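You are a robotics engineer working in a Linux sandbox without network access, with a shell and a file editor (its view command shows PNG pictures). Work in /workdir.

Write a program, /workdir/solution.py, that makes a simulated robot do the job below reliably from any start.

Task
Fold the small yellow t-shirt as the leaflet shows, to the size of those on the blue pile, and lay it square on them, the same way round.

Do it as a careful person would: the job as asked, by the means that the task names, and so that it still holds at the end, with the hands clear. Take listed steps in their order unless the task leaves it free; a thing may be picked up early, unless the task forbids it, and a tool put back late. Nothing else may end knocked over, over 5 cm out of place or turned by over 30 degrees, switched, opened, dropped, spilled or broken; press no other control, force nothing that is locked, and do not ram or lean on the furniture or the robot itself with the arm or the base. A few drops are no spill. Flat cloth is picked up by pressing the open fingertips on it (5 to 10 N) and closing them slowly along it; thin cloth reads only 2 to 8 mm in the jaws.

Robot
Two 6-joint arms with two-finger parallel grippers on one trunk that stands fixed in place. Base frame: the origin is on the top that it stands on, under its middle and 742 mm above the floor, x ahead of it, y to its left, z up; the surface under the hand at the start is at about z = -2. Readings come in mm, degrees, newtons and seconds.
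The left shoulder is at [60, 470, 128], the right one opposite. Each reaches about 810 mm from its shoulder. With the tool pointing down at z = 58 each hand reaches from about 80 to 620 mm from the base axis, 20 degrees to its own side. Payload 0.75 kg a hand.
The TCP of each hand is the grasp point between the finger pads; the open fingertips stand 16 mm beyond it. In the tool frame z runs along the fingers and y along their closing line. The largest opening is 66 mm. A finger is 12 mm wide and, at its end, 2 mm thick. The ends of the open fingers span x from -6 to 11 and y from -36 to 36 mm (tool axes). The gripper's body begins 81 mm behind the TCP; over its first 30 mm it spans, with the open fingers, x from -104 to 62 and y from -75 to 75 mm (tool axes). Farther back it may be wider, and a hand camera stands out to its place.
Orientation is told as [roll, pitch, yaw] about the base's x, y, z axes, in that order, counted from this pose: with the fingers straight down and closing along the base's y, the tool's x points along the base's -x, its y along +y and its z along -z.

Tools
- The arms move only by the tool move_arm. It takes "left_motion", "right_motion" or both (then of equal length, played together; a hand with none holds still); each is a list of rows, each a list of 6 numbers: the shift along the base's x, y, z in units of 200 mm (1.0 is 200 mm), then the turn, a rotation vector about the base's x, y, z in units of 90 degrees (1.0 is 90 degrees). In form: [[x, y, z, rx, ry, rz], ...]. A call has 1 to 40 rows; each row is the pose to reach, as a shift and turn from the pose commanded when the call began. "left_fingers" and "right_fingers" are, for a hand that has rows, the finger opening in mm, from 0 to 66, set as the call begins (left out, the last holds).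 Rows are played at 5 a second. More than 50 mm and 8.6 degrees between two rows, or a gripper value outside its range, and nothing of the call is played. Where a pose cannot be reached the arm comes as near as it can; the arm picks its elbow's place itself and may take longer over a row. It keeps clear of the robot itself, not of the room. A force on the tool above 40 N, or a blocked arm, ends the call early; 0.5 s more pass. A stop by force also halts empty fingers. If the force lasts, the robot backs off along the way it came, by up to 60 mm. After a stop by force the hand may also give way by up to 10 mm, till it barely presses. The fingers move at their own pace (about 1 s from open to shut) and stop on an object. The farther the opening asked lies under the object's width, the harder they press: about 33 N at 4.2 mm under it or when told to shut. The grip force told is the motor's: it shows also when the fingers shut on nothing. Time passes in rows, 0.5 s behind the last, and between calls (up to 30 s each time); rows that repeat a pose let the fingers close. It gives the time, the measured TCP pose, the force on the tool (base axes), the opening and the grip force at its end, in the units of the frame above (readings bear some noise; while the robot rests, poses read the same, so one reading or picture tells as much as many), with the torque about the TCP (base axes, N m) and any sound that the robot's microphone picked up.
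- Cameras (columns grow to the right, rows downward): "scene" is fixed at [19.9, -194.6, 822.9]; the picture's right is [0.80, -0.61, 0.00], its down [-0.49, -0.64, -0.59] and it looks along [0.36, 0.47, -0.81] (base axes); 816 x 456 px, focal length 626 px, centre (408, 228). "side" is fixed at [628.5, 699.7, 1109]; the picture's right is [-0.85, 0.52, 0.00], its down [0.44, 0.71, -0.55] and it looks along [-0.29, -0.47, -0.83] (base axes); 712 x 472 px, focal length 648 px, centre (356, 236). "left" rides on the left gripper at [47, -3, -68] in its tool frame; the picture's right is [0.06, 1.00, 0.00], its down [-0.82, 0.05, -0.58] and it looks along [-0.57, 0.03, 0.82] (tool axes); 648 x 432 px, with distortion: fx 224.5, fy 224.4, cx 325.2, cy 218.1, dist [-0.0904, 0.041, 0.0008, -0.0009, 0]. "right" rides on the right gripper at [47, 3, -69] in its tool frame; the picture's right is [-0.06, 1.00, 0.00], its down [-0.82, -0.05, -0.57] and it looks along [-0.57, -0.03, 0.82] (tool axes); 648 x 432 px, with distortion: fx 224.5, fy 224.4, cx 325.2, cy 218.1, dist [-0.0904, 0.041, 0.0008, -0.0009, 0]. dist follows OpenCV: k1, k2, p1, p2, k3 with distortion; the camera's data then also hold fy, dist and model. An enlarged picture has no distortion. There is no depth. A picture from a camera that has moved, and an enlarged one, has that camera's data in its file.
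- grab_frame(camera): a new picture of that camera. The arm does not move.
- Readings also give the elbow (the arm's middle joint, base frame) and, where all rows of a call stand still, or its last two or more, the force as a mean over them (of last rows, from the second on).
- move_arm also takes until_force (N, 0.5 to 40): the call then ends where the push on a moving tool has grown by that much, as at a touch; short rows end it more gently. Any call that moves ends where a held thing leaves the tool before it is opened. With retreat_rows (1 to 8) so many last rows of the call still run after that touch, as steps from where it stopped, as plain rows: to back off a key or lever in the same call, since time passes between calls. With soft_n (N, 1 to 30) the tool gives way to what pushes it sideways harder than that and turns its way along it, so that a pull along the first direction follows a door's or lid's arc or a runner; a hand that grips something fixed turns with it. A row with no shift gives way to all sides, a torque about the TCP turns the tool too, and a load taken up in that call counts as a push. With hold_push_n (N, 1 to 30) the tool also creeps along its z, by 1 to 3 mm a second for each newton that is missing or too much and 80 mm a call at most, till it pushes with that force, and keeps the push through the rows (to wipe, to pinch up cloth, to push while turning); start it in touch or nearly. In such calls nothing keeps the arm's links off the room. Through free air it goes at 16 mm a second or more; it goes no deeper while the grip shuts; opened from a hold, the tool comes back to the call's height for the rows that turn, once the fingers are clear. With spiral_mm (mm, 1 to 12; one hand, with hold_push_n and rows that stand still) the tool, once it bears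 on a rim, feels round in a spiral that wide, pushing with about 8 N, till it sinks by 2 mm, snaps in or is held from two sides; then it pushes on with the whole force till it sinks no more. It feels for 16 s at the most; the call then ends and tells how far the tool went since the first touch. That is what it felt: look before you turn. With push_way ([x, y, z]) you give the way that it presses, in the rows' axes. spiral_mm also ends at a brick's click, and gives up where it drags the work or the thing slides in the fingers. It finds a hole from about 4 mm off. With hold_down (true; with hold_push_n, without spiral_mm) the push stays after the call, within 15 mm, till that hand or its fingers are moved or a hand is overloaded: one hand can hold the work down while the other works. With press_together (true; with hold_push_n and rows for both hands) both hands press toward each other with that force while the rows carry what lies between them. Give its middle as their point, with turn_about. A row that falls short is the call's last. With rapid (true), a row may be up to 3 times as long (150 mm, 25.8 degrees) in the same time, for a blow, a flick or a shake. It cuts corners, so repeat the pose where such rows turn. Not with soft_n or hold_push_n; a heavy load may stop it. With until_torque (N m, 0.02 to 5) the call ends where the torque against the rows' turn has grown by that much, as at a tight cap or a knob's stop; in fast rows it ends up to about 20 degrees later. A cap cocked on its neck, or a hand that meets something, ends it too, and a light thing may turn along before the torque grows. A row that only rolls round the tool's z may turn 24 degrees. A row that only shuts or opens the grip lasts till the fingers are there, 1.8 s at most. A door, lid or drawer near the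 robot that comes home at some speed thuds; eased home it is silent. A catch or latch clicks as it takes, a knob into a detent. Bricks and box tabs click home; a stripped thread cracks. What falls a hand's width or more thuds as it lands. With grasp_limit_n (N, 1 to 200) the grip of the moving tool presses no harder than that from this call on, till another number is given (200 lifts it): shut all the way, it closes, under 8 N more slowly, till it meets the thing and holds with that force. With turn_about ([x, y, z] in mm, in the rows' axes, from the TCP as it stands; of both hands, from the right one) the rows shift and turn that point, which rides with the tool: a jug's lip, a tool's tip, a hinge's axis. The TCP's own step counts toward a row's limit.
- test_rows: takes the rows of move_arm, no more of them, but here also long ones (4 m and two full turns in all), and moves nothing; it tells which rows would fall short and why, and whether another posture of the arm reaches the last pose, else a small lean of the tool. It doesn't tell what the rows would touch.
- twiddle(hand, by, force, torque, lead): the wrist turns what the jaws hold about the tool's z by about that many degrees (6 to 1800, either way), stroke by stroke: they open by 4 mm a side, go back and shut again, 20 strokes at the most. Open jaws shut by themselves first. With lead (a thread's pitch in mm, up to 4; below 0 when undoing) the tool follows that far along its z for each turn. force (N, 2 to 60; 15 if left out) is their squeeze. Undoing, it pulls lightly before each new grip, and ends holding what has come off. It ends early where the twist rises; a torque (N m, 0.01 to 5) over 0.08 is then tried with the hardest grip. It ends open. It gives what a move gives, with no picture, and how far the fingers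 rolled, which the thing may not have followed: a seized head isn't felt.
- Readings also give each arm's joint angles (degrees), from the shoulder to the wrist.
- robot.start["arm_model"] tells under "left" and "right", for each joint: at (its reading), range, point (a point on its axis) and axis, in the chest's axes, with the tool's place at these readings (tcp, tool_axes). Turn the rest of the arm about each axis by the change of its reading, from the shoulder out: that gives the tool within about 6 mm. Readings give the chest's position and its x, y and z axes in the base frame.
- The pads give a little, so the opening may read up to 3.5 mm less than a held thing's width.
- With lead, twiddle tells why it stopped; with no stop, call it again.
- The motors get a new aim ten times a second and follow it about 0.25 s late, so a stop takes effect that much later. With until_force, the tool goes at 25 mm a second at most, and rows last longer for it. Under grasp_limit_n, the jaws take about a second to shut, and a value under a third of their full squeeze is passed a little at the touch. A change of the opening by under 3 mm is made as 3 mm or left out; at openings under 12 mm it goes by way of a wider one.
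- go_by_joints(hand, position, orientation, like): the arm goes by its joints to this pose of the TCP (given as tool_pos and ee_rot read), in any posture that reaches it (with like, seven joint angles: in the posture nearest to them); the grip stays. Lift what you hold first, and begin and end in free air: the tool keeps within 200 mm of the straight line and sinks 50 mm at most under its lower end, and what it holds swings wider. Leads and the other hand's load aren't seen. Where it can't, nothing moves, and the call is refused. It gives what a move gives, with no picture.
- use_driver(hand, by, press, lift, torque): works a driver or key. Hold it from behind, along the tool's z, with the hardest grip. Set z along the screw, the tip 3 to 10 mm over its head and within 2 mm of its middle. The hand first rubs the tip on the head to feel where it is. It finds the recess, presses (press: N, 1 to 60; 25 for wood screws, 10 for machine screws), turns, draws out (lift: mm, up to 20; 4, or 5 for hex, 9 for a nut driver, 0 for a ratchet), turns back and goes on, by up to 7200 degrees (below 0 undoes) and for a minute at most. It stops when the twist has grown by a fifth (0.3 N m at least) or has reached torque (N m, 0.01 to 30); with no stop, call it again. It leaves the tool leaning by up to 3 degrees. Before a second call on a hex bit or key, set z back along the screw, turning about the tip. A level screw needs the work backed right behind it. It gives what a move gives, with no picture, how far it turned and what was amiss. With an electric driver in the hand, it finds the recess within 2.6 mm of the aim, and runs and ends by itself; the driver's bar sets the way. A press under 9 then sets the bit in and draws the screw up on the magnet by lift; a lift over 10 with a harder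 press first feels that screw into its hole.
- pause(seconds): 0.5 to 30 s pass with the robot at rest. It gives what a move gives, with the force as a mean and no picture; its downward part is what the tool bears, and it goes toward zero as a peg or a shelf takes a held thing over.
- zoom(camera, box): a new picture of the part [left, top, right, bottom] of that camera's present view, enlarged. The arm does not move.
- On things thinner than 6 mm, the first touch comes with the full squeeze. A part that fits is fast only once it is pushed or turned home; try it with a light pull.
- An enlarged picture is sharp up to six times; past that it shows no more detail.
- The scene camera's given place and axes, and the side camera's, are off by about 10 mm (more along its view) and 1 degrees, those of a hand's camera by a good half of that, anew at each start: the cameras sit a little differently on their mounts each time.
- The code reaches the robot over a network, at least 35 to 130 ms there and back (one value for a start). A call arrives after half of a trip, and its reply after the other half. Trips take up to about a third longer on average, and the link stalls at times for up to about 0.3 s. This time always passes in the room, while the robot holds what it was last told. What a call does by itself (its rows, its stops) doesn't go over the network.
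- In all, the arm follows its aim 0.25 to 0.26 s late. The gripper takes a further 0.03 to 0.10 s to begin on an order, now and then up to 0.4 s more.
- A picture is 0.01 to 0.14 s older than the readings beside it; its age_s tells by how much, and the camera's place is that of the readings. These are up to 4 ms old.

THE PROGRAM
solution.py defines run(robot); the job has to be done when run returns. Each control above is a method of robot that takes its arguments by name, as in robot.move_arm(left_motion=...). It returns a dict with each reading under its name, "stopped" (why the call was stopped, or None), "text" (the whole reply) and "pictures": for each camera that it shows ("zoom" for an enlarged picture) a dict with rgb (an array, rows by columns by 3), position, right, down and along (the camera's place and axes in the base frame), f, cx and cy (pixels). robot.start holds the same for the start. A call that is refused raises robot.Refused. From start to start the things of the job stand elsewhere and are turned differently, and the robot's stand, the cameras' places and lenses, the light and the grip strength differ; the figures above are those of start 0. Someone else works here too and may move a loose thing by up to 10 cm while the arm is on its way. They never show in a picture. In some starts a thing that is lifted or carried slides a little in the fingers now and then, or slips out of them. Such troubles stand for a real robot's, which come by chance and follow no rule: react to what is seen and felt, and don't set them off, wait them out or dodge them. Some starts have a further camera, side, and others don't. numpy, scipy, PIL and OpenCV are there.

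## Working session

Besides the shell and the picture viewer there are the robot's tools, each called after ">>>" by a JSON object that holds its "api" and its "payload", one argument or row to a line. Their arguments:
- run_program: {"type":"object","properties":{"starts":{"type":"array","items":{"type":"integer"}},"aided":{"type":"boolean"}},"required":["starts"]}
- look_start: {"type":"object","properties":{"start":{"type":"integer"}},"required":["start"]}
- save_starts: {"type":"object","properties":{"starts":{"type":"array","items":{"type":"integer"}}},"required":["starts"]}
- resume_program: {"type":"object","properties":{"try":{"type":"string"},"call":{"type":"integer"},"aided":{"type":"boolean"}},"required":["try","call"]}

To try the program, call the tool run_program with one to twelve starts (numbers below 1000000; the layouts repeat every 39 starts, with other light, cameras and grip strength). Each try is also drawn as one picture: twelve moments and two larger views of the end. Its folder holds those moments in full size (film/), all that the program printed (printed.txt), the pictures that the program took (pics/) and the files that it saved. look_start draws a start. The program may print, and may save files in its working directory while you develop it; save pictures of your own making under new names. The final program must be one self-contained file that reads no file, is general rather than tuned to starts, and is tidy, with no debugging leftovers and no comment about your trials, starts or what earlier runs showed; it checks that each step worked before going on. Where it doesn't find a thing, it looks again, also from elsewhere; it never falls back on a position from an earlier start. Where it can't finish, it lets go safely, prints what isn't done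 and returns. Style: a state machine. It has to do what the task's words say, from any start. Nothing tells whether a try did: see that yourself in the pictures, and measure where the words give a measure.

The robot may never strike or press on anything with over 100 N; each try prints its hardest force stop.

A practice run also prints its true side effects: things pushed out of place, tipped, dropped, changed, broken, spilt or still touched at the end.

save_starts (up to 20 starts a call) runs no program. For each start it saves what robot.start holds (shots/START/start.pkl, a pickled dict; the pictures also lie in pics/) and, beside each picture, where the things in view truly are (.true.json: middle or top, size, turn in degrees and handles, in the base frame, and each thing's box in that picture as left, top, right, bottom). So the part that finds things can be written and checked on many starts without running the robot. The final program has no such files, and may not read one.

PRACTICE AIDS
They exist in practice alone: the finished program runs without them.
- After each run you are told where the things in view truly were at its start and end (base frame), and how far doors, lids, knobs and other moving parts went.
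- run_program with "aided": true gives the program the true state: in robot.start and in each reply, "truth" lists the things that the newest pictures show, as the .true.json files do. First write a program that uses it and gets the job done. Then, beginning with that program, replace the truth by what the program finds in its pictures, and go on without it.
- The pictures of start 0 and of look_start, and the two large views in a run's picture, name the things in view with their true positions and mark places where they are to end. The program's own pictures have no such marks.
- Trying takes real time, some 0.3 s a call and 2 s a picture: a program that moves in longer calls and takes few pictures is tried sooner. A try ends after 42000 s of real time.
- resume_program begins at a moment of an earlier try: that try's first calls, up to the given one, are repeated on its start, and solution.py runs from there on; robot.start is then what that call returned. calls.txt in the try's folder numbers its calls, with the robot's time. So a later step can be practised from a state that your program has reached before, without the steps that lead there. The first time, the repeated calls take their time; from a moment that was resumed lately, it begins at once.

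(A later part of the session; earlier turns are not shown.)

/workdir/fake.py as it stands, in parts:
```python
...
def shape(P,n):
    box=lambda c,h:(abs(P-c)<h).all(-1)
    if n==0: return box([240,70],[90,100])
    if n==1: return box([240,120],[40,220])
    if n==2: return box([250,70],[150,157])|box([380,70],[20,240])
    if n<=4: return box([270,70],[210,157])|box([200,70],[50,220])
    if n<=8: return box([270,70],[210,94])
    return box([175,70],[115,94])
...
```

```bash
cd /workdir && cat src/*.py | head -c 29000
```

```text
"""Folds the yellow t-shirt as the leaflet shows and lays it on the blue pile.

Lengths are in mm and in the base frame, angles in radians unless a name says otherwise.
A pose is a pair (point between the fingertips, tool axes as columns).
"""
import itertools
from collections import namedtuple

import cv2
import numpy as np
from scipy import ndimage
from scipy.optimize import least_squares
from scipy.spatial import cKDTree
from scipy.spatial.transform import Rotation

HANDS = ("left", "right")
OTHER = {"left": "right", "right": "left"}
SIDE = {"left": 1.0, "right": -1.0}
UP = np.array([0.0, 0.0, 1.0])
DEG = np.pi / 180


# ---------------------------------------------------------------- small geometry

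def norm(v):
    return np.linalg.norm(v, axis=-1)


def unit(v):
    v = np.asarray(v, float)
    return v / (norm(v)[..., None] + 1e-12)


def heading(angle):
    return np.array([np.cos(angle), np.sin(angle)])


def bearing(v):
    return np.arctan2(v[1], v[0])


def normal(v):
    return np.array([-v[1], v[0]])


def wrap(angle):
    return (angle + np.pi) % (2 * np.pi) - np.pi


def at_height(xy, z):
    xy = np.asarray(xy, float)[..., :2]
    return np.concatenate([xy, np.broadcast_to(z, xy.shape[:-1])[..., None]], -1)


def turn(vector):
    return Rotation.from_rotvec(vector).as_matrix()


def turn_between(first, second):
    return Rotation.from_matrix(second @ np.swapaxes(first, -1, -2)).as_rotvec()


# ---------------------------------------------------------------- the arms' geometry

SHOULDER = {hand: np.array([60.0, 470.0 * SIDE[hand], 128.0]) for hand in HANDS}
UPPER_ARM, FOREARM, WRIST_TO_TIP, TCP_TO_TIP = 305.9, 300.0, 216.0, 16.0
JOINT_LOW = np.array([-170, -88, 14, -165, 8, -168]) * DEG
JOINT_HIGH = np.array([170, 79, 162, 165, 123, 168]) * DEG
FINGERS_DOWN = np.diag([-1.0, 1.0, -1.0])
OPEN = 66.0


def spin(axis, angle):
    """Turns (one or many) about the x, y or z axis, given as 0, 1 or 2."""
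    one, two = (axis + 1) % 3, (axis + 2) % 3
    matrix = np.zeros(np.shape(angle) + (3, 3))
    matrix[..., axis, axis] = 1
    matrix[..., one, one] = matrix[..., two, two] = np.cos(angle)
    matrix[..., two, one], matrix[..., one, two] = np.sin(angle), -np.sin(angle)
    return matrix


def tool_axes(yaw, lean=0.0, toward=0.0):
    """Fingers down at this yaw, then leaned so that they point toward that bearing."""
    return spin(2, toward) @ spin(1, -lean) @ spin(2, yaw - toward) @ FINGERS_DOWN


def links(hand, q):
    """Elbow, wrist and tool axes for the joints q: swivel, shoulder, elbow, roll, pitch, roll."""
    q = np.moveaxis(q, -1, 0)
    upper = spin(2, q[0]) @ spin(1, q[1])
    fore = upper @ spin(1, q[2])
    elbow = SHOULDER[hand] + UPPER_ARM * upper[..., 2]
    return elbow, elbow + FOREARM * fore[..., 2], fore @ spin(2, q[3]) @ spin(1, q[4]) @ spin(2, q[5])


def forward(hand, q):
    _, wrist, axes = links(hand, q)
    return wrist + WRIST_TO_TIP * axes[..., 2], axes


def inverse(hand, point, axes):
    """Joint angles (elbow up) for one pose or many; out of reach the elbow comes out straight."""
    w = point - WRIST_TO_TIP * axes[..., 2] - SHOULDER[hand]
    swivel = np.arctan2(w[..., 1], w[..., 0])
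    bend = (norm(w) ** 2 - UPPER_ARM ** 2 - FOREARM ** 2) / (2 * UPPER_ARM * FOREARM)
    elbow = np.arccos(np.clip(bend, -1, 1))
    shoulder = (np.arctan2(norm(w[..., :2]), w[..., 2])
                - np.arctan2(FOREARM * np.sin(elbow), UPPER_ARM + FOREARM * np.cos(elbow)))
    m = spin(1, -shoulder - elbow) @ spin(2, -swivel) @ axes
    return np.stack([swivel, shoulder, elbow, np.arctan2(m[..., 1, 2], m[..., 0, 2]),
                     np.arccos(np.clip(m[..., 2, 2], -1, 1)),
                     np.arctan2(m[..., 2, 1], -m[..., 2, 0])], -1)


def azimuth(hand, point):
    return bearing(np.asarray(point)[:2] - SHOULDER[hand][:2])


def read_pose(reply, hand):
    axes = Rotation.from_euler("xyz", reply[hand + "_ee_rot"], degrees=True).as_matrix() @ FINGERS_DOWN
    return np.array(reply[hand + "_tool_pos"]) + TCP_TO_TIP * axes[:, 2], axes



# Balls that cover the gripper: x, y, z from the fingertips' middle, share of the opening in y, radius.
GRIPPER = np.array([[2, 3, -10, 0.5, 9], [2, -3, -10, -0.5, 9], [0, 7, -42, 0.5, 16],
                    [0, -7, -42, -0.5, 16], [0, 10, -80, 0.5, 24], [0, -10, -80, -0.5, 24],
                    [0, 52, -110, 0, 30], [0, -52, -110, 0, 30], [47, 0, -92, 0, 22],
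                    [-82, 10, -125, 0, 33], [-82, -10, -125, 0, 33], [-40, 0, -150, 0, 26],
                    [0, 0, -150, 0, 42], [0, 0, -216, 0, 42]])
ALONG_LINK = np.array([0.0, 0.2, 0.4, 0.6, 0.8])[:, None]
RADII = np.r_[GRIPPER[:, 4], [40] * 9]


def body(hand, q, opening):
    """Middles of the balls that cover the gripper, the forearm and the upper arm."""
    elbow, wrist, axes = links(hand, q)
    elbow, wrist = elbow[..., None, :], wrist[..., None, :]
    local = GRIPPER[:, :3] + np.outer(GRIPPER[:, 3], [0, opening, 0]) + WRIST_TO_TIP * UP
    return np.concatenate([wrist + local @ np.swapaxes(axes, -1, -2), elbow + ALONG_LINK * (wrist - elbow),
                           elbow + ALONG_LINK[1:] * (SHOULDER[hand] - elbow)], -2)


def gap_between(balls, others):
    """The least distance between two arms' balls (one set or many)."""
    squares = ((balls ** 2).sum(-1)[..., None] + (others ** 2).sum(-1)[..., None, :]
               - 2 * balls @ np.swapaxes(others, -1, -2))
    return (np.sqrt(np.maximum(squares, 0)) - RADII[:, None] - RADII).min((-2, -1))

# ---------------------------------------------------------------- pictures

class Grid:
    """A map of the table seen from above: rows run along x, columns along y."""

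    def __init__(self, low, high, cell):
        self.low, self.cell = np.array(low, float), cell
        self.xy = np.stack(np.meshgrid(*(np.arange(a, b, cell) for a, b in zip(low, high)),
                                       indexing="ij"), -1)
        self.shape = self.xy.shape[:2]

    def pixel(self, xy):
        return ((np.asarray(xy)[..., :2] - self.low) / self.cell)[..., ::-1]

    def place(self, pixel):
        return self.low + self.cell * np.asarray(pixel)[..., ::-1]

    def sample(self, image, xy):
        index = np.moveaxis(np.atleast_2d(self.pixel(xy))[..., ::-1], -1, 0)
        values = ndimage.map_coordinates(image, index, order=1, mode="nearest", output=float)
        return values.reshape(np.shape(xy)[:-1])

    def fill(self, polygon):
        image = np.zeros(self.shape, np.uint8)
        cv2.fillPoly(image, [np.int32(np.round(self.pixel(polygon) * 16))], 1, shift=4)
        return image > 0


def disc(radius):
    return cv2.getStructuringElement(cv2.MORPH_ELLIPSE, (2 * radius + 1,) * 2)


def grown(mask, radius):
    change = cv2.dilate if radius > 0 else cv2.erode
    return change(mask.astype(np.uint8), disc(abs(radius))) > 0


def largest_part(mask):
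    labels, count = ndimage.label(mask)
    if count == 0:
        return mask
    return labels == 1 + np.argmax(np.bincount(labels.ravel())[1:])


class View:
    """A hand camera's picture with the camera's place."""

    def __init__(self, hand, picture, reply):
        self.hand, self.rgb = hand, np.ascontiguousarray(picture["rgb"])
        self.matrix = np.array([[picture["f"], 0, picture["cx"]],
                                [0, picture.get("fy", picture["f"]), picture["cy"]], [0, 0, 1.0]])
        self.dist = np.array(picture.get("dist", np.zeros(5)), float)
        self.position = np.array(picture["position"], float)
        self.axes = np.column_stack([picture[name] for name in ("right", "down", "along")])
        self.opening = reply[hand + "_gripper_width"]
        point, axes = read_pose(reply, hand)
        self.joints = inverse(hand, point, axes)
        self.mount = (axes.T @ (self.position - point), axes.T @ self.axes)
        self.clear = np.ones(self.rgb.shape[:2], bool)

    def correct(self, errors):
        """Moves the camera to its true place, given the joints' offsets and the mount's errors."""
        point, axes = forward(self.hand, self.joints + errors[:6])
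        self.position = point + axes @ (self.mount[0] + errors[9:])
        self.axes = axes @ turn(errors[6:9]) @ self.mount[1]

    def project(self, points):
        local = (points - self.position) @ self.axes
        depth = np.maximum(local[..., 2], 1e-3)
        x, y = np.clip(local[..., 0] / depth, -9, 9), np.clip(local[..., 1] / depth, -9, 9)
        k1, k2, p1, p2, k3 = self.dist
        r = x * x + y * y
        gain = 1 + r * (k1 + r * (k2 + r * k3))
        bent = np.stack([x * gain + 2 * p1 * x * y + p2 * (r + 2 * x * x),
                         y * gain + 2 * p2 * x * y + p1 * (r + 2 * y * y)], -1)
        return np.clip(bent * np.diag(self.matrix)[:2] + self.matrix[:2, 2] - 0.5, -9999, 9999)

    def local_rays(self, pixels):
        pixels = np.float64(pixels).reshape(-1, 1, 2) + 0.5
        flat = cv2.undistortPointsIter(pixels, self.matrix, self.dist, None, None, (3, 30, 1e-9))
        return unit(at_height(flat.reshape(-1, 2), 1.0))

    def on_level(self, pixels, z):
        rays = self.local_rays(pixels) @ self.axes.T
        return (self.position + rays * ((z - self.position[2]) / rays[:, 2])[:, None])[:, :2]

    def from_above(self, grid, z, *images):
        """The images of this view, laid on the level z of the grid."""
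        pixels = np.float32(self.project(at_height(grid.xy, z)))
        return [cv2.remap(np.float32(image) if image.dtype == bool else image, pixels, None,
                          cv2.INTER_LINEAR) for image in images]


# ---------------------------------------------------------------- calibration

ERROR_SPREAD = np.r_[np.array([1.5, 0.7, 0.8, 4, 2, 3, 0.5, 0.5, 0.5]) * DEG, 5, 5, 8]
FINGER_CORNERS = np.array([[7.5, -33.0, 0.0], [7.5, 33.0, 0.0]])


def finger_mask(views):
    """The fingers are what stays dark in all pictures of one hand."""
    bright = np.sort([view.rgb.max(2) for view in views], 0)[-2]
    dark = bright < 0.58 * np.median(bright[:150])
    dark[:120] = False
    return grown(grown(dark, -1), 1)


def finger_corners(mask, view):
    """Pixels of the fingertips' near inner corners."""
    point, axes = view.mount
    middle = -point @ axes
    split = view.matrix[0, 2] + view.matrix[0, 0] * middle[0] / middle[2]
    corners = []
    for sign in (-1, 1):
        score = np.where(sign * (columns - split) > 0, rows + 0.6 * sign * columns, np.inf)
        best = score < score.min() + 0.7
        corners.append([columns[best].mean() - 0.8 * sign, rows[best].mean() - 0.8])
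    return np.array(corners)


def features(view):
    """Keypoints' rays and descriptors, from the plain picture and from its view from above."""
    sift = cv2.SIFT_create(1200, contrastThreshold=0.008)
    grid = Grid((-150, -500), (520, 500), 1.5)
    grey = cv2.cvtColor(view.rgb, cv2.COLOR_RGB2GRAY)
    clear = grown(view.clear, -8)
    flat, flat_clear = view.from_above(grid, 25.0, grey, clear)
    found = []
    for image, mask in ((grey, clear), (flat, grown(flat_clear > 0.99, -4))):
        points, descriptors = sift.detectAndCompute(image, mask.astype(np.uint8))
        if len(points) < 2:
            found.append(None)
            continue
        pixels = np.array([point.pt for point in points]) - 0.25
        if image is flat:
            pixels = view.project(at_height(grid.place(pixels), 25.0))
        found.append((view.local_rays(pixels), descriptors))
    return found


def match_views(views):
    """Arrays (first view, second view, ray in the first, ray in the second) of like keypoints."""
    found = [features(view) for view in views]
    matcher, matches = cv2.BFMatcher(), []
    for i, j in itertools.combinations(range(len(views)), 2):
        if norm(views[i].position - views[j].position) < 40:
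            continue
        for one, two in zip(found[i], found[j]):
            if one is None or two is None:
                continue
            pairs = [(a.queryIdx, a.trainIdx) for a, b in matcher.knnMatch(one[1], two[1], 2)
                     if a.distance < 0.72 * b.distance]
            if len(pairs) < 5:
                continue
            first, second = np.transpose(pairs)
            a, b = one[0][first], two[0][second]
            miss, _, depth = meet(views[i].position, a @ views[i].axes.T,
                                  views[j].position, b @ views[j].axes.T)
            good = np.flatnonzero((abs(miss) < 0.15) & (depth > 80) & (depth < 2500))
            matches += [(i, j, a[k], b[k]) for k in good[::1 + len(good) // 40]]
    return [np.array(column) for column in zip(*matches)]


def meet(origin_a, a, origin_b, b):
    """For pairs of rays: the angle by which they miss, where they meet, and how far off that is."""
    across, base = np.cross(a, b), origin_b - origin_a
    off_a, off_b = np.cross(base, a), np.cross(base, b)
    size = (across ** 2).sum(-1) + 1e-9
    far_a, far_b = (off_b * across).sum(-1) / size, (off_a * across).sum(-1) / size
    miss = (base * across).sum(-1) / np.sqrt((off_a ** 2 + off_b ** 2).sum(-1))
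    point = (origin_a + far_a[:, None] * a + origin_b + far_b[:, None] * b) / 2
    return miss, point, np.minimum(far_a, far_b)


def calibrate(views, fingers):
    """Finds the joints' offsets and the cameras' mounts that make all pictures agree.

    Returns the errors for each hand, and the points in space that the pictures agree on.
    """
    matches = match_views(views)
    if not matches:
        return None, np.zeros((0, 3))
    first, second, ray_a, ray_b = matches
    own = {hand: [k for k, view in enumerate(views) if view.hand == hand] for hand in HANDS}
    joints = np.array([view.joints for view in views])
    mount_point, mount_axes = (np.array([view.mount[k] for view in views]) for k in (0, 1))
    sample = {hand: views[own[hand][-1]] for hand in HANDS}
    tip_rays = {hand: view.local_rays(finger_corners(fingers[hand], view))
                for hand, view in sample.items()}

    def evaluate(x):
        position, axes, tips = np.zeros((len(views), 3)), np.zeros((len(views), 3, 3)), []
        for hand, errors in zip(HANDS, x.reshape(2, -1) * ERROR_SPREAD):
            k, twist = own[hand], turn(errors[6:9])
            point, tool = forward(hand, joints[k] + errors[:6])
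            position[k] = point + np.einsum("nij,nj->ni", tool, mount_point[k] + errors[9:])
            axes[k] = tool @ twist @ mount_axes[k]
            seen = unit(FINGER_CORNERS - sample[hand].mount[0] - errors[9:])
            tips.append(seen @ twist @ sample[hand].mount[1] - tip_rays[hand])
        a, b = np.einsum("nij,nj->ni", axes[first], ray_a), np.einsum("nij,nj->ni", axes[second], ray_b)
        miss, points, _ = meet(position[first], a, position[second], b)
        return miss, np.ravel(tips), points, norm(a - b)

    def residuals(x, scale):
        miss, tips = evaluate(x)[:2]
        return np.r_[0.5 * np.sign(miss) * np.sqrt(np.log1p((miss / scale) ** 2)), tips / 0.003, x]

    x = np.zeros(2 * len(ERROR_SPREAD))
    for scale in (0.04, 0.012, 0.005, 0.0025):
        x = least_squares(residuals, x, args=(scale,), max_nfev=20).x
    miss, _, points, spread = evaluate(x)
    errors = dict(zip(HANDS, x.reshape(2, -1) * ERROR_SPREAD))
    return errors, points[(abs(miss) < 0.003) & (spread > 0.15)]



# ---------------------------------------------------------------- planning the hands' ways

class Trouble(Exception):
    """A step did not go as planned."""


class NoWay(Trouble):
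    """The arms cannot do this without leaving their reach or touching something."""


Box = namedtuple("Box", "middle axes half")
ROBOT_PARTS = [Box(np.array([0, 0, 40.0]), spin(2, angle), (48, 22, 50))
               for angle in np.arange(4) * np.pi / 4]
ROBOT_PARTS += [Box(np.array([-115, 0, 460.0]), spin(1, -0.29), (32, 36, 400))]
ROBOT_PARTS += [Box(np.array([0, 472 * side, 0]), np.eye(3), (160, 110, 18)) for side in (1, -1)]
ROBOT_PARTS += [Box(np.array([0, 472 * side, 0]), np.eye(3), (135, 72, 160)) for side in (1, -1)]

# A stop on a hand's way: the fingertips' place, the yaw wanted there (up to half turns), how much
# that yaw matters, whether both fingertips have to be level, and the lean wanted.
Stop = namedtuple("Stop", "point yaw strict level lean", defaults=(1.0, False, 0.0))

TURNS, LEANS, LEAN_WAYS = np.array(
    [(yaw * DEG, lean * DEG, way) for yaw in range(0, 360, 15)
     for lean in (0, 10, 20, 28, 36, 44, 54, 66, 80, 95) for way in range(5 if lean else 1)]).T


def box_distance(box, points):
    outside = abs((points - box.middle) @ box.axes) - box.half
    return norm(np.maximum(outside, 0)) + np.minimum(outside.max(-1), 0)


def joint_room(q):
    """How far the joints are from their limits, and the elbow from sticking out over the robot's side."""
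    elbow_in = 0.2 + np.sin(q[..., 1]) * abs(np.sin(q[..., 0]))
    return np.minimum(np.minimum(q - JOINT_LOW, JOINT_HIGH - q).min(-1), elbow_in)


def crowding(gap):
    return np.maximum(0, 1 - gap / 22) ** 2 + 50 * (gap < 2)


class Planner:
    """Chooses the tools' axes along the fingertips' ways, clear of the room and of each other."""

    def __init__(self):
        self.table, self.things = 0.0, {}

    def clearance(self, hand, balls):
        balls, radii = balls[..., :len(GRIPPER), :], GRIPPER[:, 4]
        soft = balls[..., 2] - self.table + 8
        hard = np.full(soft.shape, np.inf)
        low, high = balls.reshape(-1, 3).min(0), balls.reshape(-1, 3).max(0)
        for name, box in [*enumerate(ROBOT_PARTS), *self.things.items()]:
            if box_distance(box, (low + high) / 2) > norm(high - low) / 2 + 70:
                continue
            if name == "pile":
                soft = np.minimum(soft, box_distance(box, balls))
            else:
                hard = np.minimum(hard, box_distance(box, balls))
        soft[..., :2] += 25
        return (np.minimum(soft, hard) - radii).min(-1)

    def choices(self, hand, stop, opening, most=220):
        """The joints, balls and costs of the best postures at a stop."""
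        yaw, outward = stop.yaw + TURNS, azimuth(hand, stop.point)
        toward = np.choose(LEAN_WAYS.astype(int), [yaw, yaw + np.pi, outward, outward + 0.7, outward - 0.7])
        axes = tool_axes(yaw, LEANS, toward)
        q = inverse(hand, stop.point, axes)
        room = joint_room(q)
        if stop.level:
            above = inverse(hand, stop.point + 50 * UP, axes)
            usable = (LEAN_WAYS < 2) & (LEANS < 45 * DEG) & (abs(above - q).max(-1) < 0.8)
            room = np.where(usable, np.minimum(room, joint_room(above)), -1)
        cost = (stop.strict * (wrap(2 * TURNS) / 2) ** 2 + 0.6 * (LEANS - stop.lean) ** 2
                + np.maximum(0, 1 - room / 0.12) ** 2 + 0.03 * q[:, 3] ** 2)
        best = np.flatnonzero(room > 0)
        best = best[np.argsort(cost[best])[:2 * most]]
        if len(best) == 0:
            raise NoWay("out of the %s hand's reach" % hand)
        balls = body(hand, q[best], opening)
        cost = cost[best] + crowding(self.clearance(hand, balls))
        kept = np.argsort(cost)[:most]
        return q[best[kept]], balls[kept], cost[kept]

    @staticmethod
    def cheapest(choices, others, start):
        """The cost, joints and balls of the smoothest cheap chain through the choices."""
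        total, before, trail = np.zeros(1), None if start is None else start[None], []
        for k, (q, balls, cost) in enumerate(choices):
            if others is not None:
                cost = cost + crowding(gap_between(balls, others[k]))
            change = total[None] + (0 if before is None else ((q[:, None] - before) ** 2).sum(-1) ** 1.5)
            trail.append(np.broadcast_to(change.argmin(1), len(q)))
            total, before = cost + change.min(1), q
        picks = [total.argmin()]
        for back in trail[:0:-1]:
            picks.insert(0, back[picks[0]])
        return total.min(), *(np.array([c[part][k] for c, k in zip(choices, picks)]) for part in (0, 1))

    def plan(self, ways, starts, standing, opening=40.0):
        """Joint paths through the stops of one or both hands, and their cost for each stop.

        starts holds the joints of hands that go on from where they are; standing those of a hand at rest.
        """
        choices = {hand: [self.choices(hand, stop, opening) for stop in way] for hand, way in ways.items()}
        best = (np.inf, None)
        for first in ways:
            second, count = OTHER[first], len(ways[first])
            others = [body(second, standing[second], OPEN)] * count if second in standing else None
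            paths, costs = {}, {}
            for hand in [first, second, first] if second in ways else [first]:
                costs[hand], paths[hand], others = self.cheapest(choices[hand], others, starts.get(hand))
            best = min(best, (sum(costs.values()), paths), key=lambda found: found[0])
        if best[0] > 50 + count:
            raise NoWay("no room for the hands")
        return best[1], best[0] / count

    def free_way(self, start, end, opening):
        """Joint paths for both hands from start to end on which they touch nothing."""
        def gaps(paths):
            balls = {hand: body(hand, np.linspace(path[:-1], path[1:], 10), opening[hand])
                     for hand, path in paths.items()}
            return np.array([gap_between(*balls.values()).min()]
                            + [self.clearance(hand, balls[hand] - 25 * UP).min() for hand in HANDS])

        def raised(q):
            return np.r_[q[0], max(q[1] - 0.35, -1.0), q[2:]]

        def drawn_in(q):
            return np.r_[q[0], -0.6, 1.7, q[3:]]

        def detours(a, b):
            if a is b:
                return [[a] * 4]
            return [np.linspace(a, b, 4), [a, raised(a), raised(b), b], [a, a, a, b], [a, b, b, b],
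                    [a, drawn_in(a), drawn_in(b), b]]

        wanted = np.minimum(14, np.minimum(*(gaps({hand: np.array([q[hand]] * 2) for hand in HANDS})
                                             for q in (start, end))) - 3)
        options = sorted(itertools.product(*(enumerate(detours(start[hand], end[hand])) for hand in HANDS)),
                         key=lambda pair: pair[0][0] + pair[1][0])
        for pair in options:
            paths = {hand: np.array(path) for hand, (_, path) in zip(HANDS, pair)}
            if (gaps(paths) >= wanted).all():
                return paths
        raise NoWay("no free way")

# ---------------------------------------------------------------- moving the arms

def in_rows(paths, step, swing):
    """Poses along the hands' joint paths of equal length, no farther apart than step and swing."""
    rows = {hand: [] for hand in paths}
    for k in range(1, max(map(len, paths.values()))):
        for count in itertools.count(2):
            parts = {hand: forward(hand, np.linspace(path[k - 1], path[k], count))
                     for hand, path in paths.items()}
            if all(norm(np.diff(points, axis=0)).max() <= step
                   and norm(turn_between(axes[:-1], axes[1:])).max() <= swing
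                   for points, axes in parts.values()):
                break
        for hand, (points, axes) in parts.items():
            rows[hand] += zip(points[1:], axes[1:])
    return rows


class Arms:
    """Moves the hands to true poses, allowing for the offsets of the joints' readings."""

    def __init__(self, robot):
        self.robot, self.reply = robot, robot.start
        self.errors = {hand: np.zeros(len(ERROR_SPREAD)) for hand in HANDS}
        self.command = {hand: read_pose(self.reply, hand) for hand in HANDS}

    def joints(self, hand):
        return inverse(hand, *self.command[hand]) + self.errors[hand][:6]

    def aim(self, hand):
        return forward(hand, self.joints(hand))

    def pose(self, hand):
        return forward(hand, inverse(hand, *read_pose(self.reply, hand)) + self.errors[hand][:6])

    def force(self, hand):
        return np.array(self.reply[hand + "_ft_force"])

    def opening(self, hand):
        return self.reply[hand + "_gripper_width"]

    def play(self, paths, fingers=None, step=45.0, **options):
        """Plays a joint path for each hand named; returns None, or why it ended early."""
        rapid = step > 48
        paths = {hand: np.array([self.joints(hand), *path]) - self.errors[hand][:6]
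                 for hand, path in paths.items()}
        rows = in_rows(paths, step, (20 if rapid else 8.3) * DEG)
        if rapid:
            options["rapid"] = True
        for hand in rows:
            width = fingers.get(hand) if isinstance(fingers, dict) else fingers
            if width is not None:
                options[hand + "_fingers"] = float(width)
        for begin in range(0, max(map(len, rows.values())), 40):
            for hand, path in rows.items():
                point, axes = self.command[hand]
                options[hand + "_motion"] = [
                    np.r_[(p - point - TCP_TO_TIP * (a - axes)[:, 2]) / 200,
                          turn_between(axes, a) / (90 * DEG)].tolist()
                    for p, a in path[begin:begin + 40]]
            self.reply = self.robot.move_arm(**options)
            fault = self.reply["stopped"] or next(
                (line for line in self.reply["text"].splitlines() if "out of reach" in line), None)
            for hand, path in rows.items():
                self.command[hand] = read_pose(self.reply, hand) if fault else path[:begin + 40][-1]
            if fault:
                return fault
        return None

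    def view(self, hand):
        view = View(hand, self.robot.grab_frame(camera=hand)["pictures"][hand], self.reply)
        view.correct(self.errors[hand])
        return view



# ---------------------------------------------------------------- the shirt's shape

# The flat shirt in its own frame: u runs from the hem to the collar, v across from the middle.
HALF_HEM, SHIRT_LENGTH = 157.0, 420.0
HALF_BODY = np.array([(0, HALF_HEM), (360, HALF_HEM), (SHIRT_LENGTH, 45)])
BODY = np.r_[HALF_BODY, HALF_BODY[::-1] * [1, -1]]


class Frame:
    """A place and a direction on the table."""

    def __init__(self, origin, angle):
        self.origin, self.angle = np.array(origin, float), angle
        self.along, self.across = heading(angle), normal(heading(angle))

    def place(self, local):
        return self.origin + np.asarray(local, float) @ [self.along, self.across]

    def local(self, xy):
        return (np.asarray(xy)[..., :2] - self.origin) @ np.transpose([self.along, self.across])


def along_polyline(corners, step):
    corners = np.asarray(corners, float)
    return np.concatenate([np.linspace(a, b, 1 + int(norm(a - b) / step), endpoint=False)
                           for a, b in zip(corners, corners[1:])])


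class Outline:
    """What a thing covers of the table."""

    def __init__(self, grid, mask):
        self.grid, self.mask = grid, mask
        self.points = grid.xy[mask]
        self.area = len(self.points) * grid.cell ** 2
        inside, outside = (cv2.distanceTransform(np.uint8(part), cv2.DIST_L2, 5) for part in (mask, ~mask))
        self.field = cv2.GaussianBlur(inside - outside - (mask - 0.5), (0, 0), 1) * grid.cell
        contour = max(cv2.findContours(np.uint8(mask), cv2.RETR_EXTERNAL, cv2.CHAIN_APPROX_NONE)[0], key=len)
        self.rim = grid.place(contour[:, 0])
        self.bends = grid.place(cv2.approxPolyDP(contour, 7 / grid.cell, True)[:, 0])

    def depth(self, xy):
        """How far inside the outline these places lie."""
        return self.grid.sample(self.field, xy)

    def inward(self, tip, reach=40):
        """The way into the cloth from a place on its rim, and the share of the cloth around that place."""
        near = self.points[norm(self.points - tip) < reach]
        return unit(near.mean(0) - tip), len(near) * self.grid.cell ** 2 / (np.pi * reach ** 2)

    def farthest(self, way, around, reach):
        near = self.rim[norm(self.rim - around) < max(reach, norm(self.rim - around).min() + 5)]
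        return near[np.argmax(near @ way)]

    def tips(self):
        """The outline's corners, each with the share of cloth around it."""
        shares = [self.inward(bend)[1] for bend in self.bends]
        return [(bend, share) for bend, share in zip(self.bends, shares) if share < 0.43]

    def fit(self, frame, rim):
        """Moves the frame so that these points of its own lie on the rim; gives their depths too."""
        def depths(x):
            return self.depth(Frame(frame.origin + x[:2], frame.angle + x[2] / 200).place(rim))
        x = least_squares(depths, np.zeros(3), loss="cauchy", f_scale=3, max_nfev=25).x
        return Frame(frame.origin + x[:2], frame.angle + x[2] / 200), depths(x)


def find_hem(cloth):
    """The frame of the straight end that looks most like the hem, and how well it does (0 to 1)."""
    sides = [along_polyline([(5, side * HALF_HEM), (170, side * HALF_HEM)], 10) for side
```

```bash
cd /workdir && cat src/*.py | tail -c +29001; cat mont.py; cat fake.py
```

```text
 in (1, -1)]
    end = along_polyline([(0, 5 - HALF_HEM), (0, HALF_HEM)], 10)
    best = (None, 0.0)
    for (a, _), (b, _) in itertools.permutations(cloth.tips(), 2):
        frame = Frame((a + b) / 2, bearing(normal(b - a)))
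        if not 250 < norm(a - b) < 345 or cloth.depth(frame.place((80, 0))) < 30:
            continue
        frame, depths = cloth.fit(frame, np.concatenate([*sides, end]))
        parts = np.split(np.exp(-(depths / 10) ** 2), [len(sides[0]), 2 * len(sides[0])])
        likeness = np.prod([part.mean() for part in parts]) ** (1 / 3)
        best = max(best, (frame, likeness), key=lambda found: found[1])
    return best
import cv2,numpy as np,sys
def mont(ims,cols,w=400,labels=None):
    out=[]
    h=max(int(i.shape[0]*w/i.shape[1]) for i in ims)
    for k,i in enumerate(ims):
        j=cv2.resize(i,(w,int(i.shape[0]*w/i.shape[1])),interpolation=cv2.INTER_AREA)
        if j.ndim==2: j=cv2.cvtColor(j,cv2.COLOR_GRAY2BGR)
        c=np.zeros((h,w,3),np.uint8); c[:j.shape[0]]=j
        if labels: cv2.putText(c,str(labels[k]),(4,16),0,0.5,(0,0,255),2)
        out.append(c)
    while len(out)%cols: out.append(out[0]*0)
    return np.vstack([np.hstack(out[i:i+cols]) for i in range(0,len(out),cols)])
if __name__=='__main__':
    o,cols,w=sys.argv[1],int(sys.argv[2]),int(sys.argv[3])
    fs=sys.argv[4:]
    cv2.imwrite(o,mont([cv2.imread(f) for f in fs],cols,w,[f[-28:] for f in fs]))
# kinematic dry run of solution.py: catches plain bugs before a slow try
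import sys,os,pickle,glob,numpy as np
sys.path.insert(0,'/workdir'); from geo import loadpic; from tr import truth
from scipy.spatial.transform import Rotation as Rot
s=int(sys.argv[1]); os.makedirs(f'/tmp/f_start{s}',exist_ok=True)
st=pickle.load(open(f'shots/{s%39}/start.pkl','rb')); st['truth']=truth(s%39)
PICS={c:loadpic(f'runs/004_start1/pics/00{i}_{c}.png') for i,c in((3,'left'),(4,'right'),(5,'scene'))}; PICS['side']=PICS['scene']
src=open('solution.py').read(); os.chdir(f'/tmp/f_start{s}'); open('notes.txt','w')
G={}; exec(compile(src,'/workdir/solution.py','exec'),G)
G['calibrate']=lambda V,F:({h:np.zeros(12) for h in F},np.zeros((0,3)))
def shape(P,n):
    box=lambda c,h:(abs(P-c)<h).all(-1)
    if n==0: return box([240,70],[90,100])
    if n==1: return box([240,120],[40,220])
    if n==2: return box([250,70],[150,157])|box([380,70],[20,240])
    if n<=4: return box([270,70],[210,157])|box([200,70],[50,220])
    if n<=8: return box([270,70],[210,94])
    return box([175,70],[115,94])
class R:
    class Refused(Exception): pass
    closes=0; start=st; o=dict(st,pictures={})
    def move_arm(s,**kw):
        o=s.o=dict(s.o)
        if 'until_force' in kw: kw={k:(v[:1] if 'motion' in k else v) for k,v in kw.items()}
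        o['stopped']='force' if 'until_force' in kw else None
        for h in('left','right'):
            if h+'_motion' in kw:
                p0=np.array(o[h+'_tool_pos']); r0=Rot.from_euler('xyz',o[h+'_ee_rot'],degrees=True)
                for r in np.array(kw[h+'_motion']):
                    o[h+'_tool_pos']=list(p0+200*r[:3]); o[h+'_ee_rot']=list((Rot.from_rotvec(r[3:]*np.pi/2)*r0).as_euler('xyz',degrees=True))
                    q=G['inverse'](h,*G['read_pose'](o,h))
                    if np.any(q<G['JOINT_LOW']-.04)|np.any(q>G['JOINT_HIGH']+.04): print('limit',o['time'],h,np.degrees(q).round())
                z=G['read_pose'](o,h)[0][2]; o[h+'_ft_force']=[0,-6*G['SIDE'][h],12*(z<0)]
                n=len(kw[h+'_motion'])
                if h+'_fingers' in kw: o[h+'_gripper_width']=max(3,kw[h+'_fingers'])
        s.closes+=kw.get('left_fingers',1)*kw.get('right_fingers',1)==0
        o['time']+=.2*n+.6; return o
    def grab_frame(s,camera):
        p=dict(PICS[camera])
        if camera in('left','right'):
            a,A=G['read_pose'](st,camera); b,B=G['read_pose'](s.o,camera); q=st['pictures'][camera]
            p['position']=b+B@A.T@(q['position']-a)
            for k in('right','down','along'): p[k]=B@A.T@q[k]
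            v=G['View'](camera,p,s.o); yy,xx=np.mgrid[:432:2,:648:2]; P=v.on_level(np.c_[xx.ravel(),yy.ravel()],0).reshape(216,324,2)
            c=[t for t in st['truth'] if 'yellow' in t['name']][0]; im=np.zeros((216,324,3),np.uint8)+200; im[shape(P,s.closes)]=(200,170,60)
            c['own_corners']=[[130,-100,0],[130,240,0],[390,-100,0],[390,240,0]]
            im=im.repeat(2,0).repeat(2,1); im[200:,200:240]=0; im[200:,400:440]=0; p['rgb']=im
        return dict(pictures={camera:p},truth=st['truth'])
G['run'](R())
```

```bash
cd /workdir && cat > rowm.py <<'E'
import sys,glob,cv2,numpy as np
# rowm.py out width pattern dirs... : one row per dir
out,w,pat=sys.argv[1],int(sys.argv[2]),sys.argv[3]; rows=[]
for d in sys.argv[4:]:
    ims=[]
    for f in sorted(glob.glob(d+'/'+pat)):
        a=cv2.imread(f); a=cv2.resize(a,(w,int(a.shape[0]*w/a.shape[1])),interpolation=cv2.INTER_AREA)
        cv2.putText(a,d.split('start')[-1]+' '+f.split('/')[-1][:-4],(2,11),0,.4,(0,0,255),1); ims.append(a)
    if ims:
        H=max(i.shape[0] for i in ims); rows.append(np.hstack([np.pad(i,((0,H-i.shape[0]),(0,0),(0,0))) for i in ims]))
W=max(r.shape[1] for r in rows); cv2.imwrite(out,np.vstack([np.pad(r,((0,2),(0,W-r.shape[1]),(0,0))) for r in rows]))
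E
python3 rowm.py v/a.png 260 'o*.png' runs/007_start{487,513,559,596,660,681}; python3 rowm.py v/b.png 260 'o*.png' runs/007_start{703,753,806,847,880,929}
```

```text
(no output)
```

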